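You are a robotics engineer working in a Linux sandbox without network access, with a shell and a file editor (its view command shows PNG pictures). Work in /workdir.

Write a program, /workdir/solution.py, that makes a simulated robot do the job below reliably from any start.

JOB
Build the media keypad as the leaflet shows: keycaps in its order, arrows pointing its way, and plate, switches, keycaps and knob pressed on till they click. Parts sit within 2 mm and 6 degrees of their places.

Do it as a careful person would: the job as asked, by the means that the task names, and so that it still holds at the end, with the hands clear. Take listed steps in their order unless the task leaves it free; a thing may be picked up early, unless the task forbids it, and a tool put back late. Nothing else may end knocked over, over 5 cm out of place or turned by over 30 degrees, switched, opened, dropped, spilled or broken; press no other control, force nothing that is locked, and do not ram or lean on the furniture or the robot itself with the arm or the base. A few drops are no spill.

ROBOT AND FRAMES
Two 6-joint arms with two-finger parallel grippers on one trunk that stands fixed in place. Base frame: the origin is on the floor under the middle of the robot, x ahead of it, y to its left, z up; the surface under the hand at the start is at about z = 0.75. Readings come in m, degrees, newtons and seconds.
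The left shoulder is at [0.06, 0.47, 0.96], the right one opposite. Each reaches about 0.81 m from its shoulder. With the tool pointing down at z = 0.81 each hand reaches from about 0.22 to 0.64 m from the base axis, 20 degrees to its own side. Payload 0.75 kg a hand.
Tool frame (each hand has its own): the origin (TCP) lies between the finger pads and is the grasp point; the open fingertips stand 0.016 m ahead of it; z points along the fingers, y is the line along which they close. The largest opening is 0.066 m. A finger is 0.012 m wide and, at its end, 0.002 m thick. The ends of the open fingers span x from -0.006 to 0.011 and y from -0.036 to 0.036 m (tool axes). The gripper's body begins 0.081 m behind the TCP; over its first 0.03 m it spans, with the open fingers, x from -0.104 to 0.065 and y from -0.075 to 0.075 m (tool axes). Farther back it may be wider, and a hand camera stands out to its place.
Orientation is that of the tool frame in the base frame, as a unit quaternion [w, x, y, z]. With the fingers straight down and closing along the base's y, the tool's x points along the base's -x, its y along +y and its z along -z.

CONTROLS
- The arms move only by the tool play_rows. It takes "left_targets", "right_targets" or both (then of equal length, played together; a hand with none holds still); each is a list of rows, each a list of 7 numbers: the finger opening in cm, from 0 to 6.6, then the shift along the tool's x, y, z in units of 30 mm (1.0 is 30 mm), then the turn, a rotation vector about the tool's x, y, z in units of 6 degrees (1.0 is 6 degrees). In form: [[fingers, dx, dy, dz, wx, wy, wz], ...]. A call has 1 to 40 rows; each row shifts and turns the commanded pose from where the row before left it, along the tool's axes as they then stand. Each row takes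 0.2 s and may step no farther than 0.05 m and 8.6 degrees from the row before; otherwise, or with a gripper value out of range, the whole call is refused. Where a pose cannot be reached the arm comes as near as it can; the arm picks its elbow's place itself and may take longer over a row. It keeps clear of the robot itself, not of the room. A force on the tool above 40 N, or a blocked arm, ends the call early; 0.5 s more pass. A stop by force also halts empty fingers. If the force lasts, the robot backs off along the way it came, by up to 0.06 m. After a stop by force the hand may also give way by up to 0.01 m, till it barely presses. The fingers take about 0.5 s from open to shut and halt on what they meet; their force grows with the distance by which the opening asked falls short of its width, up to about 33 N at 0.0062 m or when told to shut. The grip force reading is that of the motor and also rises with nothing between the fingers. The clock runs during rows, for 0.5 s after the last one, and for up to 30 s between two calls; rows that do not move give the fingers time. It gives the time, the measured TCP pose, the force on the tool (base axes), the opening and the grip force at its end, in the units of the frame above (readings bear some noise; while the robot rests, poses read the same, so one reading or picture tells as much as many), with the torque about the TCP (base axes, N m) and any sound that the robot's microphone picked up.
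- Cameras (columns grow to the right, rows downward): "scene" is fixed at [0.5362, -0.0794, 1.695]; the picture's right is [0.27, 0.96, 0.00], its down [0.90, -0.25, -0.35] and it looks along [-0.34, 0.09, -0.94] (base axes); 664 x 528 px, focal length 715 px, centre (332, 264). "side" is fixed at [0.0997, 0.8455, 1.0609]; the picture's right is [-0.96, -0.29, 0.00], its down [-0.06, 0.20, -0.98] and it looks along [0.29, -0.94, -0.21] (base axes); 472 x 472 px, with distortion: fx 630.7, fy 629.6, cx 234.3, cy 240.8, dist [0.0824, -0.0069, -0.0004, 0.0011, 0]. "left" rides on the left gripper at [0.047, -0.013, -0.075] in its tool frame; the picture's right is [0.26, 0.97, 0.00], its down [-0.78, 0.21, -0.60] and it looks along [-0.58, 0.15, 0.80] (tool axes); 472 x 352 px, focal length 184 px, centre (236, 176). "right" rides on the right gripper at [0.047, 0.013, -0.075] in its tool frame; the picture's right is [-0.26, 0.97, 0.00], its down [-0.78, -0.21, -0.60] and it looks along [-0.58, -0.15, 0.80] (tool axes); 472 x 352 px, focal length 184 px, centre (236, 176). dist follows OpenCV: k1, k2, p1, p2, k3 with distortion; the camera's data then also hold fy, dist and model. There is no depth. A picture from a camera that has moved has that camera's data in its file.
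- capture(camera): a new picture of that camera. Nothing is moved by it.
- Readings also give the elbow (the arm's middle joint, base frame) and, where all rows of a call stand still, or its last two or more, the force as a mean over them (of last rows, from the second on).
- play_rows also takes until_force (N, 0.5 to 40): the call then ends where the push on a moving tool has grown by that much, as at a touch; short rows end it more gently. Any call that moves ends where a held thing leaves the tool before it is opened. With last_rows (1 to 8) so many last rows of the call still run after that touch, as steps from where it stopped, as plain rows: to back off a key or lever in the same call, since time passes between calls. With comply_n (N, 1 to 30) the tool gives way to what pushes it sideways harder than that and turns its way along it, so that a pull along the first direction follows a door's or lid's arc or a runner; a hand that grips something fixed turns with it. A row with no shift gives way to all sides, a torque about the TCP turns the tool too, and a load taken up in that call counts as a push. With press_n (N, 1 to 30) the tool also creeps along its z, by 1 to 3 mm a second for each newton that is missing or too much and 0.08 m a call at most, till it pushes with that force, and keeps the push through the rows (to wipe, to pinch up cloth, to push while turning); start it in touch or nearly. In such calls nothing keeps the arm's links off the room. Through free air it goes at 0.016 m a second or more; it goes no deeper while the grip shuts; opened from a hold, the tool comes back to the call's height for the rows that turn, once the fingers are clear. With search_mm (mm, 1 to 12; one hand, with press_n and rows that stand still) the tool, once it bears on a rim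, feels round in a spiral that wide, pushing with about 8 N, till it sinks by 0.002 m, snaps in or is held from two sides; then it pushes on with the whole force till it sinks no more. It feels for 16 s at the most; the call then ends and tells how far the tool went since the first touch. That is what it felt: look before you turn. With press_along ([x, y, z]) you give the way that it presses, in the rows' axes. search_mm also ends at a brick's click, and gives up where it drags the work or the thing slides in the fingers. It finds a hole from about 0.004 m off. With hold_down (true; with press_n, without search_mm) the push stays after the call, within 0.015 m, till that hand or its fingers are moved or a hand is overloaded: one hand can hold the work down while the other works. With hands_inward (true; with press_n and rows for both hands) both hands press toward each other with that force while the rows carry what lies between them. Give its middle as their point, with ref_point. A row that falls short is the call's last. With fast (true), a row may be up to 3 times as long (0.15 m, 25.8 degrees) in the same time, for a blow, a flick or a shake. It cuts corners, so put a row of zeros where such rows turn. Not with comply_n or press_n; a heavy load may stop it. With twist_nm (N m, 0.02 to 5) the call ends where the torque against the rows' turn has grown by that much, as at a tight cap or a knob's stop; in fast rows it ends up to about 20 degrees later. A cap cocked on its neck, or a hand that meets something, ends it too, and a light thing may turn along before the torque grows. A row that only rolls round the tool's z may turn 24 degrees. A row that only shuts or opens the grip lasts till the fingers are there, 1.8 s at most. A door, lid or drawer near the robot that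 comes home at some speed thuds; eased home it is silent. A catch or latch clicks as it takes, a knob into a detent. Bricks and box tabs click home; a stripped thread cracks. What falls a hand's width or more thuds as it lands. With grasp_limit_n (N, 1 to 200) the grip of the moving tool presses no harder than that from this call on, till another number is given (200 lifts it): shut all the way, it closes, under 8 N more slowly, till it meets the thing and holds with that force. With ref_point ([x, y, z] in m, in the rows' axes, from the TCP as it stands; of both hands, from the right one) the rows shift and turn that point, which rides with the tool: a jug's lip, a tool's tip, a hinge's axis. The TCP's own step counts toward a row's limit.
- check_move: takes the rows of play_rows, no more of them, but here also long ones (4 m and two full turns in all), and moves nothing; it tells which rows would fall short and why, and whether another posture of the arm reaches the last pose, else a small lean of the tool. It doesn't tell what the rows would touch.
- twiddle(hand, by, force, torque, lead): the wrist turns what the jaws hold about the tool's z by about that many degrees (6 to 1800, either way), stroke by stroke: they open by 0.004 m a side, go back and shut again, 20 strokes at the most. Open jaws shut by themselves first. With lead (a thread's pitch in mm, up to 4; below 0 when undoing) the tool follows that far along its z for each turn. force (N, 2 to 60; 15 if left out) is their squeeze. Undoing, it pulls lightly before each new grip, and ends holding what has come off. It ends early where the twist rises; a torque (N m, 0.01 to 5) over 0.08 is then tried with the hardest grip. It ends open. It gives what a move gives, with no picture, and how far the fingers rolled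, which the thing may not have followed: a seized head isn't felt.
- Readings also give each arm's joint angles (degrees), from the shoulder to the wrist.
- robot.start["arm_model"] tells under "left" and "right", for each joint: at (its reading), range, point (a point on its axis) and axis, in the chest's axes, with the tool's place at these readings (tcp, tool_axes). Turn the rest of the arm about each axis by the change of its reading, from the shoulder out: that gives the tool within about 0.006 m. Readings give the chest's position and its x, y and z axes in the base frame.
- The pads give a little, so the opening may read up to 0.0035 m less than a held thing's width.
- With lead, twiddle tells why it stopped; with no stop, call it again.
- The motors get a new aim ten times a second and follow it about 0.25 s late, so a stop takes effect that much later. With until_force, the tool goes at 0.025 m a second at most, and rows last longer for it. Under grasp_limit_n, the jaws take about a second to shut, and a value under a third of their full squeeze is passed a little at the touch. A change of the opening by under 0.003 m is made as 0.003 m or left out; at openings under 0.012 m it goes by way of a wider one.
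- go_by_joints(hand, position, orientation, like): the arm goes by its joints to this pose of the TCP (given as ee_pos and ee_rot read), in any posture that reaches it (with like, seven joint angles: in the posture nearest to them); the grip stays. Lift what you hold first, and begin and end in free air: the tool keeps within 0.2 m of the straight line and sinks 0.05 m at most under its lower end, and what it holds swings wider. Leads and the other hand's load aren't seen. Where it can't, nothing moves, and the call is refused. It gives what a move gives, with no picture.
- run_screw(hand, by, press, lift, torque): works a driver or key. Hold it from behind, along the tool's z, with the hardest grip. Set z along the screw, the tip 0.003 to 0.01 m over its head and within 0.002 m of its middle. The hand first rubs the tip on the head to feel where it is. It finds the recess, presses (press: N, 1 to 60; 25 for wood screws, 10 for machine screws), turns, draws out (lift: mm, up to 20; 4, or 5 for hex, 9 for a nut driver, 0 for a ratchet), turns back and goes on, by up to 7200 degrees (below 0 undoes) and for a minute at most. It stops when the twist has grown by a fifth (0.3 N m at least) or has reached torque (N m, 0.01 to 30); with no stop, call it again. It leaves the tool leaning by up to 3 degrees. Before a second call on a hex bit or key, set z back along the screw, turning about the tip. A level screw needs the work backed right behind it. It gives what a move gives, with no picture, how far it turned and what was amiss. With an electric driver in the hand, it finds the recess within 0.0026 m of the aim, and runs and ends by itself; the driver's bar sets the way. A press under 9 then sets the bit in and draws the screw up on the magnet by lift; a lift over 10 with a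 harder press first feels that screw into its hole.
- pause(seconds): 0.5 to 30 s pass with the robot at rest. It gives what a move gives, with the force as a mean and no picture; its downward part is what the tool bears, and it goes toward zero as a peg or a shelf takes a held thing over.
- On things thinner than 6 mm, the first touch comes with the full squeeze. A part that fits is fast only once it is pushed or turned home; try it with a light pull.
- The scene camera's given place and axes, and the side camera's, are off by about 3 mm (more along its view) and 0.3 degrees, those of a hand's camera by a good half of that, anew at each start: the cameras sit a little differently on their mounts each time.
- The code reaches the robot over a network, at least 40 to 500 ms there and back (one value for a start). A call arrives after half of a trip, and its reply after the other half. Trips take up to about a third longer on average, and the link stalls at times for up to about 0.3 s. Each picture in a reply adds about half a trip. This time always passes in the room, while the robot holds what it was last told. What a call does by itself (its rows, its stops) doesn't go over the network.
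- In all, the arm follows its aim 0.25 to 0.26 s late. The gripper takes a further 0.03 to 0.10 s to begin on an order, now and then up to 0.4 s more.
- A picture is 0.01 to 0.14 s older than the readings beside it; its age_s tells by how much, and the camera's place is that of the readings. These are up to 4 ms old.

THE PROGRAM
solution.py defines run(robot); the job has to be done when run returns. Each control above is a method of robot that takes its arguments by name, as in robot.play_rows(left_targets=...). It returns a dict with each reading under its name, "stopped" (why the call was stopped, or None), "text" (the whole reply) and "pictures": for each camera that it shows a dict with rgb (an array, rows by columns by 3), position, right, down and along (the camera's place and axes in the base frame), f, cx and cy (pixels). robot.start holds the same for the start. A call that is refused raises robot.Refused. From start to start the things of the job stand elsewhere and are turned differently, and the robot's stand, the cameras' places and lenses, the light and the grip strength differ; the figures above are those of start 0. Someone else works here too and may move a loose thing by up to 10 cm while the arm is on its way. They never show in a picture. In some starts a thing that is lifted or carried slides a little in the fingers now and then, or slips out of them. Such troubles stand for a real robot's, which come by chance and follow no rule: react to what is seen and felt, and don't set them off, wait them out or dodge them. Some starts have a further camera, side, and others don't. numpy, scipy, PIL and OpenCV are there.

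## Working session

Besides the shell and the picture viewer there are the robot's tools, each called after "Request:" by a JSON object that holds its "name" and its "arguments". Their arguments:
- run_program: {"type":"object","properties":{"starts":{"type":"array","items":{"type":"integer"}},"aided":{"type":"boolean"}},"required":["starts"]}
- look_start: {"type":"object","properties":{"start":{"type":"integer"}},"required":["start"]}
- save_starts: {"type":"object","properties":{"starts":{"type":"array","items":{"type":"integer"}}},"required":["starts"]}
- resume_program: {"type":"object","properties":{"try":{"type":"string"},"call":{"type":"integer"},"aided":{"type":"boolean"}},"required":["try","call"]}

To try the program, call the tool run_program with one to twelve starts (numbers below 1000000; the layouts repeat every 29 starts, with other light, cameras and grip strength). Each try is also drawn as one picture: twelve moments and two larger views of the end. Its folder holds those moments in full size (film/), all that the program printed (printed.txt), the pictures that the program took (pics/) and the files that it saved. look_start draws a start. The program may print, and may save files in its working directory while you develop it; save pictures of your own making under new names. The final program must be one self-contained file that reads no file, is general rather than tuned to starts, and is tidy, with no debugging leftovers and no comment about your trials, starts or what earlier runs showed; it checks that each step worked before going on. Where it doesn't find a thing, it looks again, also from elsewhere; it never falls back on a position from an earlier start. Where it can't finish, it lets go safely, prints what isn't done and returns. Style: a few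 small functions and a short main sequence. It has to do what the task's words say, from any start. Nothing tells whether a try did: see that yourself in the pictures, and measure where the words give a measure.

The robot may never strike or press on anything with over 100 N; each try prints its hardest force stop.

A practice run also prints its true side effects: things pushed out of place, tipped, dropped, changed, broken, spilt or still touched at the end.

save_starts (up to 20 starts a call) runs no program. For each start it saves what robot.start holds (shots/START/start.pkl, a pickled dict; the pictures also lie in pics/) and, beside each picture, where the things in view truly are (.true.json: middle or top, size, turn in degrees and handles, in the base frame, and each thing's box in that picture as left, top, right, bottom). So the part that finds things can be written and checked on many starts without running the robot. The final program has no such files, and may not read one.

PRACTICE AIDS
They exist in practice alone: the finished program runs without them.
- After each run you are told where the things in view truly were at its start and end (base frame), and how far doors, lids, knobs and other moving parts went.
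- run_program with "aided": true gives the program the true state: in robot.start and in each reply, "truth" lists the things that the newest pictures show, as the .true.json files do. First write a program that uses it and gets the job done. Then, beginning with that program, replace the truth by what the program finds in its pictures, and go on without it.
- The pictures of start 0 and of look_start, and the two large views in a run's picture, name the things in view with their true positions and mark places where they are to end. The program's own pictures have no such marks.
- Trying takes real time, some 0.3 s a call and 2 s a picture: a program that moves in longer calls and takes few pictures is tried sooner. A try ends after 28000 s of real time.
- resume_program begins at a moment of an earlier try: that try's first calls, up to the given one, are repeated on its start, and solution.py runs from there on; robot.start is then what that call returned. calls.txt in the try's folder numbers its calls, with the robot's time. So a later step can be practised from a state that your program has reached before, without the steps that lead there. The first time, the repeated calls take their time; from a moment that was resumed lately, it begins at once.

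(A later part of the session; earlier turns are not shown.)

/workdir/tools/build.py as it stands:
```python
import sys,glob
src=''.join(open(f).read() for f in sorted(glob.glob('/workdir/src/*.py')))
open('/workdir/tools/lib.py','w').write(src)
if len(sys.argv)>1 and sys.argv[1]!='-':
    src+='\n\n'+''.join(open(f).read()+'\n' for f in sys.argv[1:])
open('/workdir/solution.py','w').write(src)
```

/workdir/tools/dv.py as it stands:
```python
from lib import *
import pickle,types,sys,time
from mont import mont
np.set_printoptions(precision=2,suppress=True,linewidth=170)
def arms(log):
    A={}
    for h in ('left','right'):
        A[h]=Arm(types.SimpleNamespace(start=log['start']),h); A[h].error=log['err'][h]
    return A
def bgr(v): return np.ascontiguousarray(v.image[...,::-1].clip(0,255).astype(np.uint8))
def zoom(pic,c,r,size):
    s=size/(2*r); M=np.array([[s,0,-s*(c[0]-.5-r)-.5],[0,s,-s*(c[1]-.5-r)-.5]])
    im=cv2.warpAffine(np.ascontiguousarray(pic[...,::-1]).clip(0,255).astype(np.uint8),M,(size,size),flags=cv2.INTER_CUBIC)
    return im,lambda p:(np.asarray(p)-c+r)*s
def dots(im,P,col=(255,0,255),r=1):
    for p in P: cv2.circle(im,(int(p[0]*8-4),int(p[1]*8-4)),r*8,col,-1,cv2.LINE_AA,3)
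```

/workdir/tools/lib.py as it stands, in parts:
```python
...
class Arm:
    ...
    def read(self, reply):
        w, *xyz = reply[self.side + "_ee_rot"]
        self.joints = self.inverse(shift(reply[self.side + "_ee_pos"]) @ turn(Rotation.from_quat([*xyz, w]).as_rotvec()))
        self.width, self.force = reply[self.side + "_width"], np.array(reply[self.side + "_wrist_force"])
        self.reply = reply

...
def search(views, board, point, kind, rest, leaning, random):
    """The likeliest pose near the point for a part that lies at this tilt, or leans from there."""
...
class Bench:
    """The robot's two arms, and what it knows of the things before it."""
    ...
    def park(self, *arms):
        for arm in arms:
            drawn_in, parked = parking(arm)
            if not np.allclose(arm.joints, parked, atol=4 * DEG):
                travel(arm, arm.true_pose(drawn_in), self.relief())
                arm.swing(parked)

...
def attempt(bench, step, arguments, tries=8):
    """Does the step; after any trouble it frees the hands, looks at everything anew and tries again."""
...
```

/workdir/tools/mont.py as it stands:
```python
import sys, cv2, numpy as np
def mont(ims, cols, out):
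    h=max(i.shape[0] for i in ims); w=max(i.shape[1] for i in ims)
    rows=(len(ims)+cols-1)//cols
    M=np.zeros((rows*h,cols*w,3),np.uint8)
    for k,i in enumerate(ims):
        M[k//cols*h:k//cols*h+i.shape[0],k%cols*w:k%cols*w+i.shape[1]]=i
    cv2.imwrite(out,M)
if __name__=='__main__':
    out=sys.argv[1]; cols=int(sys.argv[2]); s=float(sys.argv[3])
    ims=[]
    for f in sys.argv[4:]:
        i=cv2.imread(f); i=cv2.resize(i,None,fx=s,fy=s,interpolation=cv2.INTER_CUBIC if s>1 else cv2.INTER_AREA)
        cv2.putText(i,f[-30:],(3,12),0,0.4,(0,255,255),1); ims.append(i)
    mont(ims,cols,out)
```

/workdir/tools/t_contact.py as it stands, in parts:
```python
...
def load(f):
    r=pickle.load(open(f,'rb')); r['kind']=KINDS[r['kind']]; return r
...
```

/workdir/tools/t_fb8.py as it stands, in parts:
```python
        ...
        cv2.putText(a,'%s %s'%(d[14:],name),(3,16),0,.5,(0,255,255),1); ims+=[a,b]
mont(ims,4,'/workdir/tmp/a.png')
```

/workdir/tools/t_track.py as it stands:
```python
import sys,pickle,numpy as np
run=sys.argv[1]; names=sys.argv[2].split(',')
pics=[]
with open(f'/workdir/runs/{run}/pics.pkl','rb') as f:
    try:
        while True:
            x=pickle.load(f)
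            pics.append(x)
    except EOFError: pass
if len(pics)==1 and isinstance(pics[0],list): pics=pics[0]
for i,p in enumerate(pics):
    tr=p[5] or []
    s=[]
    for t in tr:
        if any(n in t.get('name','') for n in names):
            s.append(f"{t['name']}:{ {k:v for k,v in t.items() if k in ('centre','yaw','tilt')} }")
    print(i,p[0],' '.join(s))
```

Request:
{"name": "run_program", "arguments": {"starts": [366,411,412,413,414,415,416,417,418,419,420,421], "aided": true}}

```text
start 366: the program ran to its end; ended at 189 s after 129 calls; force stops 0; side effects: none; picture: runs/074_start366/film.png
truly, at the start (base frame, m): keypad case middle [0.279, 0.146, 0.774], turned 45.0 degrees; keypad circuit board middle [0.385, 0.355, 0.779], turned -90.0 degrees; switch plate middle [0.295, 0.355, 0.771], turned -90.0 degrees; key switch middle [0.292, -0.113, 0.768], turned -111.0 degrees; key switch middle [0.46, -0.004, 0.757], turned 104.0 degrees; key switch middle [0.385, 0.026, 0.768], turned -178.0 degrees; key switch middle [0.355, -0.059, 0.768], turned -132.0 degrees; key switch middle [0.456, -0.138, 0.757], turned 136.0 degrees; keycap middle [0.413, -0.071, 0.765], turned -136.0 degrees; keycap middle [0.437, 0.132, 0.765], turned -124.0 degrees; keycap middle [0.436, 0.08, 0.765], turned -7.0 degrees; keycap middle [0.396, -0.162, 0.754], turned -34.0 degrees; keycap middle [0.313, -0.055, 0.765], turned 1.0 degrees; knurled knob middle [0.25, -0.101, 0.769], turned -112.0 degrees; project board middle [0.34, 0.16, 0.759], turned -90.0 degrees; leaflet middle [0.568, 0.16, 0.883], turned -90.0 degrees
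truly, at the end (base frame, m): keypad case middle [0.279, 0.146, 0.774], turned 45.0 degrees; keypad circuit board middle [0.279, 0.146, 0.79], turned -135.0 degrees; switch plate middle [0.279, 0.146, 0.784], turned -135.0 degrees; key switch middle [0.292, -0.113, 0.768], turned -111.0 degrees; key switch middle [0.46, -0.004, 0.757], turned 104.0 degrees; key switch middle [0.385, 0.026, 0.768], turned -178.0 degrees; key switch middle [0.355, -0.059, 0.768], turned -132.0 degrees; key switch middle [0.456, -0.138, 0.757], turned 136.0 degrees; keycap middle [0.413, -0.071, 0.765], turned -136.0 degrees; keycap middle [0.437, 0.132, 0.765], turned -124.0 degrees; keycap middle [0.436, 0.08, 0.765], turned -7.0 degrees; keycap middle [0.396, -0.162, 0.754], turned -34.0 degrees; keycap middle [0.313, -0.055, 0.765], turned 1.0 degrees; knurled knob middle [0.25, -0.101, 0.769], turned -112.0 degrees; steel parts dish middle [0.376, 0.556, 0.771], turned -3.0 degrees; ruler middle [0.241, 0.628, 0.751], turned -89.0 degrees
PLATE OK 1
end #129

start 411: the program ran to its end; ended at 586 s after 321 calls; force stops 0; side effects: none; picture: runs/074_start411/film.png
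truly, at the start (base frame, m): keypad case middle [0.48, 0.098, 0.774], turned 157.0 degrees; keypad circuit board middle [0.535, 0.305, 0.779], turned -90.0 degrees; switch plate middle [0.445, 0.305, 0.771], turned -90.0 degrees; key switch middle [0.402, -0.136, 0.768], turned 61.0 degrees; key switch middle [0.572, -0.202, 0.757], turned 43.0 degrees; key switch middle [0.391, -0.028, 0.768], turned 148.0 degrees; key switch middle [0.588, -0.054, 0.768], turned 33.0 degrees; key switch middle [0.586, 0.071, 0.768], turned -84.0 degrees; keycap middle [0.5, -0.12, 0.765], turned -90.0 degrees; keycap middle [0.474, -0.01, 0.765], turned 151.0 degrees; keycap middle [0.391, -0.065, 0.765], turned -109.0 degrees; keycap middle [0.484, -0.169, 0.765], turned 69.0 degrees; keycap middle [0.574, -0.011, 0.765], turned -173.0 degrees; knurled knob middle [0.512, -0.056, 0.769], turned 2.0 degrees; project board middle [0.49, 0.11, 0.759], turned -90.0 degrees; precision screwdriver middle [0.723, -0.172, 0.756], turned -6.0 degrees
truly, at the end (base frame, m): keypad case middle [0.46, 0.142, 0.774], turned -135.0 degrees; keypad circuit board middle [0.484, 0.113, 0.78], turned 45.0 degrees; switch plate middle [0.445, 0.304, 0.771], turned -90.0 degrees; key switch middle [0.402, -0.136, 0.768], turned 61.0 degrees; key switch middle [0.572, -0.202, 0.757], turned 43.0 degrees; key switch middle [0.391, -0.028, 0.768], turned 148.0 degrees; key switch middle [0.588, -0.054, 0.768], turned 33.0 degrees; key switch middle [0.586, 0.071, 0.768], turned -84.0 degrees; keycap middle [0.5, -0.12, 0.765], turned -90.0 degrees; keycap middle [0.474, -0.01, 0.765], turned 151.0 degrees; keycap middle [0.391, -0.065, 0.765], turned -109.0 degrees; keycap middle [0.484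, -0.169, 0.765], turned 69.0 degrees; keycap middle [0.574, -0.011, 0.765], turned -173.0 degrees; knurled knob middle [0.512, -0.056, 0.769], turned 2.0 degrees; project board middle [0.49, 0.11, 0.759], turned -90.0 degrees; leaflet middle [0.717, 0.111, 0.883], turned -90.0 degrees
#149 dropped plate
#195 the circuit board is no longer where it was
#216 the left hand cannot get at the circuit board
#237 the left hand cannot get at the circuit board
#258 the left hand cannot get at the circuit board
#279 the left hand cannot get at the circuit board
#300 the left hand cannot get at the circuit board
#321 the left hand cannot get at the circuit board
GAVE UP the left hand cannot get at the circuit board
end #321

start 412: the program ran to its end; ended at 432 s after 273 calls; force stops 0; side effects: none; picture: runs/074_start412/film.png
truly, at the start (base frame, m): keypad case middle [0.361, 0.129, 0.774], turned 174.0 degrees; keypad circuit board middle [0.385, 0.255, 0.779], turned -90.0 degrees; switch plate middle [0.295, 0.255, 0.771], turned -90.0 degrees; key switch middle [0.238, -0.094, 0.768], turned -22.0 degrees; key switch middle [0.213, -0.158, 0.757], turned -7.0 degrees; key switch middle [0.239, 0.018, 0.768], turned -154.0 degrees; key switch middle [0.437, -0.187, 0.768], turned -46.0 degrees; key switch middle [0.262, -0.198, 0.768], turned -73.0 degrees; keycap middle [0.387, -0.221, 0.765], turned 140.0 degrees; keycap middle [0.442, -0.065, 0.765], turned 162.0 degrees; keycap middle [0.311, -0.091, 0.765], turned 66.0 degrees; keycap middle [0.303, 0.027, 0.765], turned 156.0 degrees; keycap middle [0.344, 0.029, 0.765], turned -78.0 degrees; knurled knob middle [0.407, -0.044, 0.769], turned 93.0 degrees; project board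 middle [0.34, 0.06, 0.759], turned -90.0 degrees; leaflet middle [0.568, 0.06, 0.883], turned -90.0 degrees
truly, at the end (base frame, m): keypad case middle [0.361, 0.129, 0.774], turned 174.0 degrees; keypad circuit board middle [0.361, 0.129, 0.79], turned 174.0 degrees; switch plate middle [0.361, 0.129, 0.784], turned 174.0 degrees; key switch middle [0.238, -0.094, 0.768], turned -22.0 degrees; key switch middle [0.213, -0.158, 0.757], turned -7.0 degrees; key switch middle [0.239, 0.018, 0.768], turned -154.0 degrees; key switch middle [0.437, -0.187, 0.768], turned -46.0 degrees; key switch middle [0.262, -0.198, 0.768], turned -73.0 degrees; keycap middle [0.387, -0.221, 0.765], turned 140.0 degrees; keycap middle [0.442, -0.065, 0.765], turned 162.0 degrees; keycap middle [0.311, -0.091, 0.765], turned 66.0 degrees; keycap middle [0.303, 0.027, 0.765], turned 156.0 degrees; keycap middle [0.344, 0.029, 0.765], turned -78.0 degrees; knurled knob middle [0.407, -0.044, 0.769], turned 93.0 degrees; ruler middle [0.242, 0.589, 0.751], turned -91.0 degrees; steel parts dish middle [0.373, 0.449, 0.771], turned 1.0 degrees
#96 dropped plate
#130 the plate is no longer where it was
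#181 the plate is no longer where it was
PLATE OK 1
end #273

start 413: the program ran to its end; ended at 806 s after 446 calls; force stops 0; side effects: none; picture: runs/074_start413/film.png
truly, at the start (base frame, m): keypad case middle [0.435, 0.08, 0.774], turned 15.0 degrees; keypad circuit board middle [0.485, 0.255, 0.779], turned -90.0 degrees; switch plate middle [0.395, 0.255, 0.771], turned -90.0 degrees; key switch middle [0.483, 0.008, 0.768], turned 9.0 degrees; key switch middle [0.429, -0.207, 0.768], turned 143.0 degrees; key switch middle [0.476, -0.167, 0.768], turned 74.0 degrees; key switch middle [0.511, -0.041, 0.768], turned 164.0 degrees; key switch middle [0.42, -0.014, 0.768], turned 117.0 degrees; keycap middle [0.56, -0.099, 0.754], turned 0.0 degrees; keycap middle [0.46, -0.103, 0.765], turned -54.0 degrees; keycap middle [0.532, 0.009, 0.765], turned 21.0 degrees; keycap middle [0.497, -0.265, 0.754], turned -58.0 degrees; keycap middle [0.343, -0.085, 0.765], turned 69.0 degrees; knurled knob middle [0.385, -0.221, 0.769], turned 117.0 degrees; project board middle [0.44, 0.06, 0.759], turned -90.0 degrees; leaflet middle [0.668, 0.06, 0.883], turned -90.0 degrees
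truly, at the end (base frame, m): keypad case middle [0.407, 0.089, 0.774], turned -135.0 degrees; keypad circuit board middle [0.406, 0.089, 0.79], turned -136.0 degrees; switch plate middle [0.407, 0.089, 0.784], turned -135.0 degrees; key switch middle [0.483, 0.008, 0.768], turned 9.0 degrees; key switch middle [0.429, -0.207, 0.768], turned 143.0 degrees; key switch middle [0.476, -0.167, 0.768], turned 74.0 degrees; key switch middle [0.511, -0.041, 0.768], turned 164.0 degrees; key switch middle [0.42, -0.014, 0.768], turned 117.0 degrees; keycap middle [0.56, -0.099, 0.754], turned 0.0 degrees; keycap middle [0.46, -0.103, 0.765], turned -54.0 degrees; keycap middle [0.532, 0.009, 0.765], turned 21.0 degrees; keycap middle [0.497, -0.265, 0.754], turned -58.0 degrees; keycap middle [0.343, -0.085, 0.765], turned 69.0 degrees; knurled knob middle [0.385, -0.221, 0.769], turned 117.0 degrees; ruler middle [0.357, 0.577, 0.751], turned -89.0 degrees; steel parts dish middle [0.471, 0.446, 0.771], turned 0.0 degrees
#158 dropped plate
#190 the plate is not in the left hand as it should be
#222 the plate is not in the left hand as it should be
#251 the plate is not in the left hand as it should be
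#280 the plate is not in the left hand as it should be
#308 the plate is not in the left hand as it should be
PLATE OK 1
end #446

start 414: the program ran to its end; ended at 318 s after 231 calls; force stops 0; side effects: none; picture: runs/074_start414/film.png
truly, at the start (base frame, m): keypad case middle [0.306, 0.196, 0.774], turned -162.0 degrees; keypad circuit board middle [0.375, 0.35, 0.779], turned -90.0 degrees; switch plate middle [0.285, 0.351, 0.771], turned -90.0 degrees; key switch middle [0.406, 0.105, 0.768], turned -66.0 degrees; key switch middle [0.237, 0.072, 0.768], turned 155.0 degrees; key switch middle [0.323, 0.123, 0.768], turned -108.0 degrees; key switch middle [0.36, -0.121, 0.768], turned -45.0 degrees; key switch middle [0.43, -0.055, 0.768], turned -45.0 degrees; keycap middle [0.359, 0.053, 0.765], turned 158.0 degrees; keycap middle [0.228, -0.092, 0.765], turned -178.0 degrees; keycap middle [0.37, -0.006, 0.765], turned 89.0 degrees; keycap middle [0.411, 0.042, 0.765], turned 180.0 degrees; keycap middle [0.272, 0.126, 0.765], turned 83.0 degrees; knurled knob middle [0.265, -0.136, 0.769], turned 34.0 degrees; project board middle [0.329, 0.156, 0.759], turned -90.0 degrees; leaflet middle [0.568, 0.16, 0.883], turned -90.0 degrees
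truly, at the end (base frame, m): keypad case middle [0.305, 0.196, 0.774], turned -161.0 degrees; keypad circuit board middle [0.305, 0.196, 0.79], turned 19.0 degrees; switch plate middle [0.305, 0.196, 0.784], turned 18.0 degrees; key switch middle [0.406, 0.105, 0.768], turned -66.0 degrees; key switch middle [0.237, 0.072, 0.768], turned 155.0 degrees; key switch middle [0.323, 0.123, 0.768], turned -108.0 degrees; key switch middle [0.36, -0.121, 0.768], turned -45.0 degrees; key switch middle [0.43, -0.055, 0.768], turned -45.0 degrees; keycap middle [0.359, 0.053, 0.765], turned 158.0 degrees; keycap middle [0.228, -0.092, 0.765], turned -178.0 degrees; keycap middle [0.37, -0.006, 0.765], turned 89.0 degrees; keycap middle [0.411, 0.042, 0.765], turned 180.0 degrees; keycap middle [0.272, 0.126, 0.765], turned 83.0 degrees; knurled knob middle [0.265, -0.136, 0.769], turned 34.0 degrees; steel parts dish middle [0.386, 0.55, 0.771], turned 2.0 degrees; ruler middle [0.253, 0.654, 0.751], turned -90.0 degrees
#97 dropped plate
PLATE OK 1
end #231

start 415: the program ran to its end; ended at 268 s after 179 calls; force stops 0; side effects: none; picture: runs/074_start415/film.png
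truly, at the start (base frame, m): keypad case middle [0.341, 0.114, 0.774], turned -21.0 degrees; keypad circuit board middle [0.377, 0.261, 0.779], turned -88.0 degrees; switch plate middle [0.287, 0.258, 0.771], turned -88.0 degrees; key switch middle [0.245, -0.011, 0.768], turned -48.0 degrees; key switch middle [0.348, 0.035, 0.768], turned 113.0 degrees; key switch middle [0.261, -0.062, 0.768], turned 54.0 degrees; key switch middle [0.319, -0.064, 0.768], turned 90.0 degrees; key switch middle [0.329, -0.245, 0.757], turned 7.0 degrees; keycap middle [0.322, -0.149, 0.765], turned -165.0 degrees; keycap middle [0.376, -0.202, 0.765], turned -101.0 degrees; keycap middle [0.362, -0.237, 0.761], turned 22.0 degrees; keycap middle [0.433, -0.22, 0.765], turned 176.0 degrees; keycap middle [0.439, 0.039, 0.765], turned -54.0 degrees; knurled knob middle [0.301, 0.005, 0.769], turned -46.0 degrees; precision screwdriver middle [0.573, -0.221, 0.756], turned -6.0 degrees; precision screwdriver middle [0.583, -0.254, 0.756], turned 3.0 degrees
truly, at the end (base frame, m): keypad case middle [0.341, 0.114, 0.774], turned -21.0 degrees; keypad circuit board middle [0.341, 0.114, 0.79], turned -21.0 degrees; switch plate middle [0.341, 0.114, 0.784], turned -21.0 degrees; key switch middle [0.245, -0.011, 0.768], turned -48.0 degrees; key switch middle [0.348, 0.035, 0.768], turned 113.0 degrees; key switch middle [0.261, -0.062, 0.768], turned 54.0 degrees; key switch middle [0.319, -0.064, 0.768], turned 90.0 degrees; key switch middle [0.329, -0.245, 0.757], turned 7.0 degrees; keycap middle [0.322, -0.149, 0.765], turned -165.0 degrees; keycap middle [0.376, -0.202, 0.765], turned -101.0 degrees; keycap middle [0.369, -0.253, 0.754], turned 16.0 degrees; keycap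 middle [0.433, -0.22, 0.765], turned 176.0 degrees; keycap middle [0.439, 0.039, 0.765], turned -54.0 degrees; knurled knob middle [0.301, 0.005, 0.769], turned -46.0 degrees; ruler middle [0.239, 0.565, 0.751], turned -90.0 degrees; steel parts dish middle [0.38, 0.46, 0.771], turned 0.0 degrees
#96 the left arm was stopped: stopped (left hand): the held thing left the tool; the commanded pose is now the measured one
PLATE OK 1
end #179

start 416: the program ran to its end; ended at 338 s after 238 calls; force stops 0; side effects: none; picture: runs/074_start416/film.png
truly, at the start (base frame, m): keypad case middle [0.32, 0.224, 0.774], turned -5.0 degrees; keypad circuit board middle [0.385, 0.405, 0.779], turned -90.0 degrees; switch plate middle [0.295, 0.405, 0.771], turned -90.0 degrees; key switch middle [0.205, 0.303, 0.757], turned 154.0 degrees; key switch middle [0.42, 0.113, 0.768], turned 42.0 degrees; key switch middle [0.371, -0.063, 0.768], turned -171.0 degrees; key switch middle [0.32, 0.022, 0.768], turned 154.0 degrees; key switch middle [0.412, 0.012, 0.768], turned 44.0 degrees; keycap middle [0.344, 0.107, 0.765], turned -144.0 degrees; keycap middle [0.299, 0.168, 0.765], turned 63.0 degrees; keycap middle [0.336, -0.065, 0.765], turned 21.0 degrees; keycap middle [0.209, -0.053, 0.754], turned 170.0 degrees; keycap middle [0.432, 0.075, 0.765], turned 110.0 degrees; knurled knob middle [0.353, 0.152, 0.769], turned -95.0 degrees; project board middle [0.34, 0.21, 0.759], turned -90.0 degrees; precision screwdriver middle [0.573, -0.072, 0.756], turned -6.0 degrees
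truly, at the end (base frame, m): keypad case middle [0.32, 0.224, 0.774], turned -5.0 degrees; keypad circuit board middle [0.32, 0.224, 0.79], turned -5.0 degrees; switch plate middle [0.32, 0.224, 0.784], turned -5.0 degrees; key switch middle [0.205, 0.303, 0.757], turned 154.0 degrees; key switch middle [0.42, 0.113, 0.768], turned 42.0 degrees; key switch middle [0.371, -0.063, 0.768], turned -171.0 degrees; key switch middle [0.32, 0.022, 0.768], turned 154.0 degrees; key switch middle [0.412, 0.012, 0.768], turned 44.0 degrees; keycap middle [0.344, 0.107, 0.765], turned -144.0 degrees; keycap middle [0.299, 0.168, 0.765], turned 63.0 degrees; keycap middle [0.336, -0.065, 0.765], turned 21.0 degrees; keycap middle [0.209, -0.053, 0.754], turned 170.0 degrees; keycap middle [0.432, 0.075, 0.765], turned 110.0 degrees; knurled knob middle [0.353, 0.152, 0.769], turned -95.0 degrees; ruler middle [0.253, 0.691, 0.751], turned -90.0 degrees; steel parts dish middle [0.38, 0.61, 0.771], turned 0.0 degrees
#97 dropped plate
#154 the left arm was stopped: stopped in row 5 (left hand): the held thing left the tool; the commanded pose is now the measured one
PLATE OK 1
end #238

start 417: the program ran to its end; ended at 504 s after 261 calls; force stops 1, the hardest at 42 N; side effects: none; picture: runs/074_start417/film.png
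truly, at the start (base frame, m): keypad case middle [0.395, 0.11, 0.774], turned -90.0 degrees; keypad circuit board middle [0.385, 0.305, 0.779], turned -90.0 degrees; switch plate middle [0.295, 0.305, 0.771], turned -90.0 degrees; key switch middle [0.381, 0.001, 0.768], turned 171.0 degrees; key switch middle [0.345, -0.117, 0.768], turned -145.0 degrees; key switch middle [0.376, -0.158, 0.768], turned 86.0 degrees; key switch middle [0.237, -0.083, 0.768], turned 12.0 degrees; key switch middle [0.28, -0.198, 0.758], turned 12.0 degrees; keycap middle [0.307, 0.051, 0.765], turned -9.0 degrees; keycap middle [0.443, 0.02, 0.765], turned 129.0 degrees; keycap middle [0.461, 0.087, 0.754], turned -179.0 degrees; keycap middle [0.243, 0.072, 0.765], turned -136.0 degrees; keycap middle [0.328, -0.174, 0.765], turned 126.0 degrees; knurled knob middle [0.433, -0.101, 0.769], turned -124.0 degrees; project board middle [0.34, 0.11, 0.759], turned -90.0 degrees; leaflet middle [0.568, 0.11, 0.883], turned -90.0 degrees
truly, at the end (base frame, m): keypad case middle [0.395, 0.11, 0.774], turned -90.0 degrees; keypad circuit board middle [0.395, 0.11, 0.79], turned 90.0 degrees; switch plate middle [0.395, 0.11, 0.784], turned 90.0 degrees; key switch middle [0.381, 0.001, 0.768], turned 171.0 degrees; key switch middle [0.345, -0.117, 0.768], turned -145.0 degrees; key switch middle [0.376, -0.158, 0.768], turned 86.0 degrees; key switch middle [0.237, -0.083, 0.768], turned 12.0 degrees; key switch middle [0.28, -0.198, 0.758], turned 12.0 degrees; keycap middle [0.307, 0.051, 0.765], turned -9.0 degrees; keycap middle [0.443, 0.016, 0.765], turned 122.0 degrees; keycap middle [0.461, 0.087, 0.754], turned -179.0 degrees; keycap middle [0.243, 0.072, 0.765], turned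 -136.0 degrees; keycap middle [0.328, -0.174, 0.765], turned 126.0 degrees; knurled knob middle [0.433, -0.101, 0.769], turned -124.0 degrees; ruler middle [0.248, 0.588, 0.751], turned -91.0 degrees; steel parts dish middle [0.371, 0.501, 0.771], turned -1.0 degrees
#98 dropped plate
#142 the circuit board is no longer where it was
PLATE OK 0
end #261

start 418: the program ran to its end; ended at 367 s after 206 calls; force stops 0; side effects: none; picture: runs/074_start418/film.png
truly, at the start (base frame, m): keypad case middle [0.445, 0.11, 0.774], turned -90.0 degrees; keypad circuit board middle [0.435, 0.305, 0.779], turned -90.0 degrees; switch plate middle [0.345, 0.305, 0.771], turned -90.0 degrees; key switch middle [0.372, -0.022, 0.768], turned -100.0 degrees; key switch middle [0.371, -0.141, 0.768], turned 45.0 degrees; key switch middle [0.446, -0.178, 0.768], turned 33.0 degrees; key switch middle [0.488, -0.099, 0.768], turned -137.0 degrees; key switch middle [0.379, 0.039, 0.768], turned -69.0 degrees; keycap middle [0.397, 0.074, 0.765], turned -74.0 degrees; keycap middle [0.511, 0.037, 0.754], turned 91.0 degrees; keycap middle [0.316, -0.164, 0.765], turned -2.0 degrees; keycap middle [0.461, 0.001, 0.765], turned -90.0 degrees; keycap middle [0.31, 0.083, 0.765], turned -105.0 degrees; knurled knob middle [0.265, -0.082, 0.76], turned 73.0 degrees; project board middle [0.39, 0.11, 0.759], turned -90.0 degrees; precision screwdriver middle [0.623, -0.172, 0.756], turned -6.0 degrees
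truly, at the end (base frame, m): keypad case middle [0.408, 0.142, 0.774], turned 15.0 degrees; keypad circuit board middle [0.408, 0.142, 0.79], turned -165.0 degrees; switch plate middle [0.408, 0.142, 0.784], turned -165.0 degrees; key switch middle [0.372, -0.022, 0.768], turned -100.0 degrees; key switch middle [0.371, -0.141, 0.768], turned 45.0 degrees; key switch middle [0.446, -0.178, 0.768], turned 33.0 degrees; key switch middle [0.488, -0.099, 0.768], turned -137.0 degrees; key switch middle [0.379, 0.039, 0.768], turned -69.0 degrees; keycap middle [0.4, 0.063, 0.765], turned -74.0 degrees; keycap middle [0.511, 0.037, 0.754], turned 91.0 degrees; keycap middle [0.316, -0.164, 0.765], turned -2.0 degrees; keycap middle [0.461, 0.001, 0.765], turned -90.0 degrees; keycap middle [0.31, 0.083, 0.765], turned -105.0 degrees; knurled knob middle [0.265, -0.082, 0.76], turned 73.0 degrees; ruler middle [0.301, 0.602, 0.751], turned -93.0 degrees; steel parts dish middle [0.423, 0.497, 0.771], turned -3.0 degrees
#123 dropped plate
PLATE OK 1
end #206

start 419: the program ran to its end; ended at 296 s after 203 calls; force stops 1, the hardest at 43 N; side effects: none; picture: runs/074_start419/film.png
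truly, at the start (base frame, m): keypad case middle [0.391, 0.101, 0.774], turned -7.0 degrees; keypad circuit board middle [0.435, 0.255, 0.779], turned -90.0 degrees; switch plate middle [0.345, 0.255, 0.771], turned -90.0 degrees; key switch middle [0.411, -0.063, 0.768], turned -60.0 degrees; key switch middle [0.313, -0.076, 0.769], turned -88.0 degrees; key switch middle [0.44, -0.194, 0.768], turned 46.0 degrees; key switch middle [0.362, -0.022, 0.768], turned -172.0 degrees; key switch middle [0.304, -0.152, 0.768], turned 115.0 degrees; keycap middle [0.414, -0.24, 0.762], turned -156.0 degrees; keycap middle [0.295, -0.02, 0.765], turned 36.0 degrees; keycap middle [0.387, -0.172, 0.765], turned 69.0 degrees; keycap middle [0.3, -0.109, 0.765], turned 105.0 degrees; keycap middle [0.292, -0.205, 0.765], turned -72.0 degrees; knurled knob middle [0.347, -0.213, 0.769], turned 106.0 degrees; project board middle [0.39, 0.06, 0.759], turned -90.0 degrees; leaflet middle [0.618, 0.06, 0.883], turned -90.0 degrees
truly, at the end (base frame, m): keypad case middle [0.391, 0.101, 0.774], turned -7.0 degrees; keypad circuit board middle [0.391, 0.101, 0.79], turned 173.0 degrees; switch plate middle [0.391, 0.101, 0.784], turned 173.0 degrees; key switch middle [0.411, -0.063, 0.768], turned -60.0 degrees; key switch middle [0.313, -0.076, 0.769], turned -88.0 degrees; key switch middle [0.44, -0.194, 0.768], turned 46.0 degrees; key switch middle [0.362, -0.022, 0.768], turned -172.0 degrees; key switch middle [0.304, -0.152, 0.768], turned 115.0 degrees; keycap middle [0.415, -0.241, 0.762], turned -157.0 degrees; keycap middle [0.295, -0.02, 0.765], turned 36.0 degrees; keycap middle [0.387, -0.172, 0.765], turned 69.0 degrees; keycap middle [0.3, -0.109, 0.765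], turned 105.0 degrees; keycap middle [0.292, -0.205, 0.765], turned -72.0 degrees; knurled knob middle [0.347, -0.213, 0.769], turned 106.0 degrees; ruler middle [0.308, 0.564, 0.751], turned -93.0 degrees; steel parts dish middle [0.43, 0.46, 0.771], turned 0.0 degrees
#98 dropped plate
PLATE OK 0
end #203

start 420: the program ran to its end; ended at 271 s after 174 calls; force stops 0; side effects: none; picture: runs/074_start420/film.png
truly, at the start (base frame, m): keypad case middle [0.267, 0.228, 0.774], turned 89.0 degrees; keypad circuit board middle [0.385, 0.405, 0.779], turned -90.0 degrees; switch plate middle [0.295, 0.405, 0.771], turned -90.0 degrees; key switch middle [0.315, -0.035, 0.768], turned 6.0 degrees; key switch middle [0.422, 0.007, 0.768], turned -104.0 degrees; key switch middle [0.459, 0.072, 0.757], turned -99.0 degrees; key switch middle [0.343, -0.083, 0.768], turned -35.0 degrees; key switch middle [0.22, 0.01, 0.758], turned 115.0 degrees; keycap middle [0.286, -0.114, 0.754], turned -90.0 degrees; keycap middle [0.313, 0.02, 0.765], turned 168.0 degrees; keycap middle [0.244, -0.046, 0.765], turned -13.0 degrees; keycap middle [0.438, -0.063, 0.765], turned 152.0 degrees; keycap middle [0.379, -0.077, 0.765], turned 63.0 degrees; knurled knob middle [0.365, -0.009, 0.769], turned 141.0 degrees; project board middle [0.34, 0.21, 0.759], turned -90.0 degrees; leaflet middle [0.568, 0.21, 0.883], turned -90.0 degrees
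truly, at the end (base frame, m): keypad case middle [0.267, 0.228, 0.774], turned 89.0 degrees; keypad circuit board middle [0.267, 0.228, 0.79], turned -91.0 degrees; switch plate middle [0.267, 0.228, 0.784], turned -91.0 degrees; key switch middle [0.315, -0.035, 0.768], turned 6.0 degrees; key switch middle [0.422, 0.007, 0.768], turned -104.0 degrees; key switch middle [0.459, 0.072, 0.757], turned -99.0 degrees; key switch middle [0.343, -0.083, 0.768], turned -35.0 degrees; key switch middle [0.22, 0.01, 0.758], turned 115.0 degrees; keycap middle [0.286, -0.114, 0.754], turned -90.0 degrees; keycap middle [0.313, 0.02, 0.765], turned 168.0 degrees; keycap middle [0.244, -0.046, 0.765], turned -13.0 degrees; keycap middle [0.438, -0.063, 0.765], turned 152.0 degrees; keycap middle [0.379, -0.077, 0.765], turned 63.0 degrees; knurled knob middle [0.365, -0.009, 0.769], turned 141.0 degrees; steel parts dish middle [0.38, 0.61, 0.771], turned 0.0 degrees; ruler middle [0.251, 0.696, 0.751], turned -90.0 degrees
#94 dropped plate
PLATE OK 1
end #174

start 421: the program ran to its end; ended at 334 s after 198 calls; force stops 0; side effects: none; picture: runs/074_start421/film.png
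truly, at the start (base frame, m): keypad case middle [0.382, 0.248, 0.774], turned 168.0 degrees; keypad circuit board middle [0.435, 0.405, 0.779], turned -90.0 degrees; switch plate middle [0.345, 0.405, 0.771], turned -90.0 degrees; key switch middle [0.304, -0.057, 0.768], turned 123.0 degrees; key switch middle [0.297, 0.087, 0.768], turned -36.0 degrees; key switch middle [0.514, 0.181, 0.757], turned 57.0 degrees; key switch middle [0.358, -0.11, 0.757], turned 10.0 degrees; key switch middle [0.358, 0.017, 0.768], turned -174.0 degrees; keycap middle [0.299, 0.175, 0.765], turned 139.0 degrees; keycap middle [0.491, 0.108, 0.765], turned 97.0 degrees; keycap middle [0.419, 0.118, 0.765], turned -67.0 degrees; keycap middle [0.418, 0.081, 0.765], turned -87.0 degrees; keycap middle [0.432, 0.032, 0.765], turned 171.0 degrees; knurled knob middle [0.461, -0.066, 0.769], turned -177.0 degrees; leaflet middle [0.618, 0.21, 0.883], turned -90.0 degrees; project board middle [0.39, 0.21, 0.759], turned -90.0 degrees
truly, at the end (base frame, m): keypad case middle [0.382, 0.248, 0.774], turned 168.0 degrees; keypad circuit board middle [0.382, 0.247, 0.79], turned -12.0 degrees; switch plate middle [0.382, 0.248, 0.784], turned -12.0 degrees; key switch middle [0.304, -0.057, 0.768], turned 123.0 degrees; key switch middle [0.297, 0.087, 0.768], turned -36.0 degrees; key switch middle [0.514, 0.181, 0.757], turned 57.0 degrees; key switch middle [0.358, -0.11, 0.757], turned 10.0 degrees; key switch middle [0.358, 0.017, 0.768], turned -174.0 degrees; keycap middle [0.299, 0.175, 0.765], turned 139.0 degrees; keycap middle [0.491, 0.108, 0.765], turned 97.0 degrees; keycap middle [0.419, 0.118, 0.765], turned -67.0 degrees; keycap middle [0.418, 0.081, 0.765],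 turned -87.0 degrees; keycap middle [0.432, 0.032, 0.765], turned 171.0 degrees; knurled knob middle [0.461, -0.066, 0.769], turned -177.0 degrees; ruler middle [0.288, 0.702, 0.751], turned -89.0 degrees; steel parts dish middle [0.43, 0.61, 0.771], turned 0.0 degrees
#96 dropped plate
PLATE OK 1
end #198
```

```bash
cd /workdir/runs; grep -v "settle\|slide" 074_start417/out.txt | tail -32; grep -v "settle\|slide" 074_start419/out.txt | tail -22; tail -12 074_start419/calls.txt
```

```text
     measure_big pic23 q0.66 [-0.9 -0.2 0.2 0.1 0.2 0.1]
     measure_big pic23 q0.52 [-5.6 0.1 0.2 -0.1 0.0 0.1]
  > put_on_pins #214 t421  plate circuit board 3.500
   > take_big #214 t421  plate circuit board
    > choose_big_grasp #214 t421  plate False 0
    < choose_big_grasp 1.572 0 [3.5 0.0 16.3 0.0 180.0 0.0] 46 [0. 0. 0.]
    > measure_big #214 t421  circuit board
     measure_big pic24 q0.66 [0.0 0.2 -0.1 0.1 0.1 0.0]
     measure_big pic24 q0.48 [0.2 -0.3 -0.1 -0.0 -0.2 0.0]
    > measure_big #217 t424  plate
     measure_big pic25 q0.73 [1.4 1.4 0.7 -0.1 0.0 -0.9]
     measure_big pic25 q0.44 [-1.3 -1.5 0.3 -0.0 0.1 -0.9]
    width 0.0454
   < take_big [389.9 104.2 782.5 0.2 0.2 89.8]
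   > lay_down #227 t444  plate 3.500
    measure_held_big pic26 q0.76 [-0.1 0.0 -0.2 -0.1 0.0 -0.0]
    > lower #231 t453 left 3.500
    < lower 1.007
   > measure_big #239 t468  plate
    measure_big pic27 q0.68 [-0.4 -0.3 0.5 -0.1 0.5 -0.1]
    measure_big pic27 q0.44 [0.5 0.2 0.1 0.0 -0.2 -0.1]
  > press_on #242 t470 left 28
   push 14 [-0.0 0.1 0.1 0.0 -0.0 -0.0] F [ 2.3 -2.8 11.4]
   push 20 [-0.0 0.1 0.1 0.0 -0.0 -0.0] F [ 0.9 -0.2 15.6]
   push 26 [-0.0 0.2 0.1 0.0 -0.0 -0.0] F [ 2.8 -4.  20.4]
   push 32 [-0.0 0.2 0.1 0.1 -0.1 -0.1] F [ 0.9  0.  28.1]
   push 38 [-0.1 0.3 0.2 0.1 -0.1 -0.1] F [-2.4  3.  32.6]
   push 44 [-0.1 0.3 0.2 0.2 -0.2 -0.2] F [ 2.5 -2.3 38. ]
   !! 256 [] stopped in row 2 (left hand): the force on the tool passed its limit at 42 N (the readings are from after the stop); the commanded pose is now the measured one [3.6, -4.3, 1.9]
   push 0 [2.0 -1.2 -3.5 0.1 -0.0 -0.1] F [ 2.2 -1.3 -4.8]
  < press_on True
 end #261 t504 cpu 53 pics 28
    > measure_big #153 t225  plate
     measure_big pic15 q0.78 [-0.6 -0.4 0.0 0.0 0.1 -0.2]
     measure_big pic15 q0.52 [-5.5 0.4 0.0 -0.0 -0.1 -0.2]
    width 0.0453
   < take_big [394.9 98.9 782.2 0.1 0.5 173.1]
   > lay_down #167 t246  plate 3.500
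    measure_held_big pic16 q0.77 [0.0 0.4 0.2 -0.3 0.2 0.1]
    > lower #171 t252 left 3.500
    < lower 0.062
   > measure_big #182 t268  plate
    measure_big pic17 q0.84 [-0.2 0.4 -0.8 -0.0 0.1 -0.1]
    measure_big pic17 q0.59 [0.3 -0.4 -0.8 0.0 -0.0 -0.1]
  > press_on #185 t270 left 28
   push 14 [0.0 0.2 0.1 -0.1 0.0 -0.0] F [-4.7  3.7  9. ]
   push 20 [-0.0 0.1 0.2 -0.1 -0.1 0.1] F [ 0.9 -0.6 17.6]
   push 26 [0.0 0.2 0.3 -0.1 -0.2 0.1] F [ 0.4 -0.6 21.6]
   push 32 [-0.1 0.2 0.4 -0.2 -0.3 0.1] F [ 5.  -6.4 26.9]
   push 38 [-0.1 0.3 0.5 -0.2 -0.3 0.1] F [ 4.  -4.8 32.1]
   !! 198 [] stopped in row 3 (left hand): the force on the tool passed its limit at 43 N (the readings are from after the stop); the commanded pose is now the measured one [-2.5, 0.6, 0.9]
   push 0 [-1.7 -2.9 -3.6 0.3 -0.7 0.2] F [ 3.5 -5.5 -5.6]
  < press_on True
 end #203 t296 cpu 34 pics 18
192 281.0 s play_rows
193 282.2 s play_rows
194 283.5 s play_rows
195 284.7 s play_rows
196 286.0 s play_rows
197 287.3 s play_rows
198 288.8 s play_rows
199 290.3 s play_rows
200 291.1 s play_rows
201 294.5 s play_rows
202 295.3 s go_by_joints
203 296.2 s go_by_joints
```

```bash
cd /workdir/runs; grep -v "settle\|slide" 074_start411/out.txt | sed -n 60,135p; cd ../tools; python3 t_track.py 074_start411 plate,circuit,case | sed "s/'centre'://g; s/keypad //g" | cut -c1-230 | sed -n 12,32p
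```

```text
   > lay_down #146 t207  plate 3.500
    DROPPED plate
    TROUBLE dropped plate
 > recover #149 t216 
  > free_hands #149 t216 
  > find_big #152 t220  plate
   > survey #152 t220 
   < survey 
  > survey #163 t250 
  < survey 
 > fit_plate #167 t260 
  > back_on_stands #167 t260  plate
   > take_big #167 t260  plate
    > choose_big_grasp #167 t260  plate True 0
    < choose_big_grasp 13.647 0 [69.7 6.2 16.1 122.0 -122.0 10.7] 20.300 [0.1 0.  0. ]
    > choose_big_grasp #167 t260  plate False 0
    < choose_big_grasp 56.645 1 [-33.5 0.0 16.3 -180.0 0.0 0.0] 46 [0. 0. 0.]
    > measure_big #167 t260  plate
     measure_big pic15 q0.80 [0.2 -0.2 0.0 0.2 0.1 0.1]
     measure_big pic15 q0.53 [-1.2 0.2 0.0 -0.0 -1.1 0.2]
    width 0.0202
   < take_big [444.3 302.4 769.0 0.0 0.0 -90.0]
   > lay_down #179 t277  plate
    measure_held_big pic16 q0.55 [0.3 -0.5 -0.2 -0.1 -0.1 -0.1]
    > lower #183 t284 left 6
    < lower 1.112
  > measure_big #192 t298  circuit board
   measure_big pic17 q0.06 [0.7 -1.7 0.0 0.0 0.1 -1.2]
   measure_big pic17 q0.05 [-0.7 1.7 0.0 -0.0 -0.1 -1.3]
   TROUBLE the circuit board is no longer where it was
 > recover #195 t300 
  > free_hands #195 t300 
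  > find_big #197 t303  circuit board
   > survey #197 t303 
   < survey 
  > survey #208 t331 
  < survey 
 > fit_plate #212 t342 
  > back_on_stands #212 t342  plate
  > measure_big #212 t342  circuit board
   measure_big pic21 q0.56 [0.2 -0.7 0.7 -0.1 0.3 -0.1]
   measure_big pic21 q0.43 [-0.2 0.6 0.6 0.3 -0.3 -0.1]
  > fit_circuit_board #216 t348 
   > back_on_stands #216 t348  circuit board
    > take_big #216 t348  circuit board
     > choose_big_grasp #216 t348  circuit board True 0
     < choose_big_grasp inf 0 [52.0 -2.2 18.8 -116.4 116.4 20.5] 12 [0.1 0.  0. ]
     TROUBLE the left hand cannot get at the circuit board
 > recover #216 t348 
  > free_hands #216 t348 
  > find_big #218 t351  circuit board
   > survey #218 t351 
   < survey 
  > survey #229 t378 
  < survey 
 > fit_plate #233 t388 
  > back_on_stands #233 t388  plate
  > measure_big #233 t388  circuit board
   measure_big pic25 q0.55 [0.4 -0.2 0.5 -0.1 0.3 0.0]
   measure_big pic25 q0.44 [-0.4 0.1 0.5 0.3 -0.4 -0.0]
  > fit_circuit_board #237 t394 
   > back_on_stands #237 t394  circuit board
    > take_big #237 t394  circuit board
     > choose_big_grasp #237 t394  circuit board True 0
     < choose_big_grasp inf 0 [52.0 -2.2 18.8 -116.4 116.4 20.5] 12 [0.1 0.  0. ]
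     TROUBLE the left hand cannot get at the circuit board
 > recover #237 t394 
  > free_hands #237 t394 
  > find_big #239 t397  circuit board
   > survey #239 t397 
   < survey 
  > survey #250 t425 
  < survey 
 > fit_plate #254 t436 
  > back_on_stands #254 t436  plate
  > measure_big #254 t436  circuit board
11 measure_big case:{ [0.46, 0.142, 0.774], 'yaw': -135.0, 'tilt': 0} circuit board:{ [0.46, 0.142, 0.79], 'yaw': 45.0, 'tilt': 0} switch plate:{ [0.445, 0.305, 0.771], 'yaw': -90.0, 'tilt': 0}
12 scene case:{ [0.46, 0.142, 0.774], 'yaw': -135.0, 'tilt': 0} circuit board:{ [0.477, 0.117, 0.782], 'yaw': 45.0, 'tilt': 46} switch plate:{ [0.509, 0.105, 0.763], 'yaw': 45.0, 'tilt': 0}
13 survey case:{ [0.46, 0.142, 0.774], 'yaw': -135.0, 'tilt': 0} circuit board:{ [0.477, 0.117, 0.782], 'yaw': 45.0, 'tilt': 46} switch plate:{ [0.509, 0.105, 0.763], 'yaw': 45.0, 'tilt': 0}
14 scene case:{ [0.46, 0.142, 0.774], 'yaw': -135.0, 'tilt': 0} circuit board:{ [0.477, 0.117, 0.782], 'yaw': 45.0, 'tilt': 46} switch plate:{ [0.509, 0.105, 0.763], 'yaw': 45.0, 'tilt': 0}
15 measure_big case:{ [0.46, 0.142, 0.774], 'yaw': -135.0, 'tilt': 0} circuit board:{ [0.477, 0.117, 0.782], 'yaw': 45.0, 'tilt': 46} switch plate:{ [0.509, 0.105, 0.763], 'yaw': 45.0, 'tilt': 0}
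16 lay_down case:{ [0.46, 0.142, 0.774], 'yaw': -135.0, 'tilt': 0} circuit board:{ [0.484, 0.113, 0.78], 'yaw': 45.0, 'tilt': 30} switch plate:{ [0.445, 0.304, 0.784], 'yaw': -90.0, 'tilt': 0}
17 measure_big case:{ [0.46, 0.142, 0.774], 'yaw': -135.0, 'tilt': 0} circuit board:{ [0.484, 0.113, 0.78], 'yaw': 45.0, 'tilt': 30} switch plate:{ [0.445, 0.304, 0.771], 'yaw': -90.0, 'tilt': 0}
18 scene case:{ [0.46, 0.142, 0.774], 'yaw': -135.0, 'tilt': 0} circuit board:{ [0.484, 0.113, 0.78], 'yaw': 45.0, 'tilt': 30} switch plate:{ [0.445, 0.304, 0.771], 'yaw': -90.0, 'tilt': 0}
19 survey case:{ [0.46, 0.142, 0.774], 'yaw': -135.0, 'tilt': 0} circuit board:{ [0.484, 0.113, 0.78], 'yaw': 45.0, 'tilt': 30} switch plate:{ [0.445, 0.304, 0.771], 'yaw': -90.0, 'tilt': 0}
20 scene case:{ [0.46, 0.142, 0.774], 'yaw': -135.0, 'tilt': 0} circuit board:{ [0.484, 0.113, 0.78], 'yaw': 45.0, 'tilt': 30} switch plate:{ [0.445, 0.304, 0.771], 'yaw': -90.0, 'tilt': 0}
21 measure_big case:{ [0.46, 0.142, 0.774], 'yaw': -135.0, 'tilt': 0} circuit board:{ [0.484, 0.113, 0.78], 'yaw': 45.0, 'tilt': 30} switch plate:{ [0.445, 0.304, 0.771], 'yaw': -90.0, 'tilt': 0}
22 scene case:{ [0.46, 0.142, 0.774], 'yaw': -135.0, 'tilt': 0} circuit board:{ [0.484, 0.113, 0.78], 'yaw': 45.0, 'tilt': 30} switch plate:{ [0.445, 0.304, 0.771], 'yaw': -90.0, 'tilt': 0}
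23 survey case:{ [0.46, 0.142, 0.774], 'yaw': -135.0, 'tilt': 0} circuit board:{ [0.484, 0.113, 0.78], 'yaw': 45.0, 'tilt': 30} switch plate:{ [0.445, 0.304, 0.771], 'yaw': -90.0, 'tilt': 0}
24 scene case:{ [0.46, 0.142, 0.774], 'yaw': -135.0, 'tilt': 0} circuit board:{ [0.484, 0.113, 0.78], 'yaw': 45.0, 'tilt': 30} switch plate:{ [0.445, 0.304, 0.771], 'yaw': -90.0, 'tilt': 0}
25 measure_big case:{ [0.46, 0.142, 0.774], 'yaw': -135.0, 'tilt': 0} circuit board:{ [0.484, 0.113, 0.78], 'yaw': 45.0, 'tilt': 30} switch plate:{ [0.445, 0.304, 0.771], 'yaw': -90.0, 'tilt': 0}
26 scene case:{ [0.46, 0.142, 0.774], 'yaw': -135.0, 'tilt': 0} circuit board:{ [0.484, 0.113, 0.78], 'yaw': 45.0, 'tilt': 30} switch plate:{ [0.445, 0.304, 0.771], 'yaw': -90.0, 'tilt': 0}
27 survey case:{ [0.46, 0.142, 0.774], 'yaw': -135.0, 'tilt': 0} circuit board:{ [0.484, 0.113, 0.78], 'yaw': 45.0, 'tilt': 30} switch plate:{ [0.445, 0.304, 0.771], 'yaw': -90.0, 'tilt': 0}
28 scene case:{ [0.46, 0.142, 0.774], 'yaw': -135.0, 'tilt': 0} circuit board:{ [0.484, 0.113, 0.78], 'yaw': 45.0, 'tilt': 30} switch plate:{ [0.445, 0.304, 0.771], 'yaw': -90.0, 'tilt': 0}
29 measure_big case:{ [0.46, 0.142, 0.774], 'yaw': -135.0, 'tilt': 0} circuit board:{ [0.484, 0.113, 0.78], 'yaw': 45.0, 'tilt': 30} switch plate:{ [0.445, 0.304, 0.771], 'yaw': -90.0, 'tilt': 0}
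30 scene case:{ [0.46, 0.142, 0.774], 'yaw': -135.0, 'tilt': 0} circuit board:{ [0.484, 0.113, 0.78], 'yaw': 45.0, 'tilt': 30} switch plate:{ [0.445, 0.304, 0.771], 'yaw': -90.0, 'tilt': 0}
31 survey case:{ [0.46, 0.142, 0.774], 'yaw': -135.0, 'tilt': 0} circuit board:{ [0.484, 0.113, 0.78], 'yaw': 45.0, 'tilt': 30} switch plate:{ [0.445, 0.304, 0.771], 'yaw': -90.0, 'tilt': 0}
```

```bash
cd /workdir/tools; cat > t_click.py <<'EOF'
import glob,re,sys,collections,os
C=collections.Counter(); odd=[]
for d in sorted(sum([glob.glob(f'/workdir/runs/{r}*') for r in sys.argv[1:]],[])):
    if not os.path.exists(d+'/out.txt'): continue
    L=open(d+'/out.txt').read().split('\n')
    for i,l in enumerate(L):
        if '> press_on' in l and l.endswith('left 28'):
            j=next((k for k in range(i,len(L)) if '< press_on' in L[k] or 'TROUBLE' in L[k]),len(L)-1); B=L[i:j+1]
            P=[int(m[1]) for b in B if (m:=re.search(r'push (\d+)',b))]; snap=any('snap' in b for b in B); stop=any('stopped' in b for b in B)
            F=[float(m[1]) for b in B if (m:=re.search(r'push [1-9].*F \[.* ([-\d.]+) *\]',b))]
            early=any('snap' in b for b in L[:i]); drop=any('TROUBLE' in b for b in L[:i])
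            C[(max(P,default=0),snap,stop,early)]+=1
            if not snap: odd.append((d[14:],max(P,default=0),stop,early,drop,L[j].strip()))
for k in sorted(C): print(k,C[k])
for o in odd: print(o)
EOF
python3 t_click.py 04 05 06 07; grep -n "heard" ../runs/074_start417/out.txt ../runs/074_start419/out.txt ../runs/074_start420/out.txt
```

```text
(20, True, False, False) 8
(26, True, False, False) 52
(26, True, True, False) 1
(32, True, False, False) 47
(32, True, True, False) 1
(38, False, True, False) 2
(38, True, False, False) 15
(44, False, True, False) 4
('044_start12', 44, True, False, True, '< press_on False')
('044_start12', 44, True, False, True, '< press_on False')
('044_start12', 44, True, False, True, '< press_on False')
('066_start401', 38, True, False, True, '< press_on True')
('074_start417', 44, True, False, True, '< press_on True')
('074_start419', 38, True, False, True, '< press_on True')
../runs/074_start420/out.txt:113:   !! 169 ['heard: snap'] None [2.2, -2.4, 23.9]
```

```bash
cd /workdir; cat > exp/e29.py <<'EOF'
def main(robot):
    b = Bench(robot)
    for step in (Bench.get_ready, fit_circuit_board, fit_plate): attempt(b, step, [])
    print('PLATE OK', b.left.clicks); b.park(*b.arms)
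EOF
python3 tools/build.py exp/trace.py exp/e29.py; cd tools; python3 - <<'EOF'
from dv import *
ims=[]
for d in ('074_start417','074_start419','066_start401','074_start420'):
    P=pickle.load(open(f'/workdir/runs/{d}/pics.pkl','rb'))
    I=[i for i,p in enumerate(P) if p[0]=='measure_big']
    for i in I[-3:][::2]:
        im=np.ascontiguousarray(P[i][1]['rgb'][...,::-1]); im=cv2.resize(im,None,fx=1.4,fy=1.4,interpolation=cv2.INTER_CUBIC); cv2.putText(im,'%s %d'%(d,i),(3,16),0,.6,(0,255,255),2); ims.append(im)
mont(ims,2,'/workdir/tmp/a.png')
EOF
```

```text
(no output)
```

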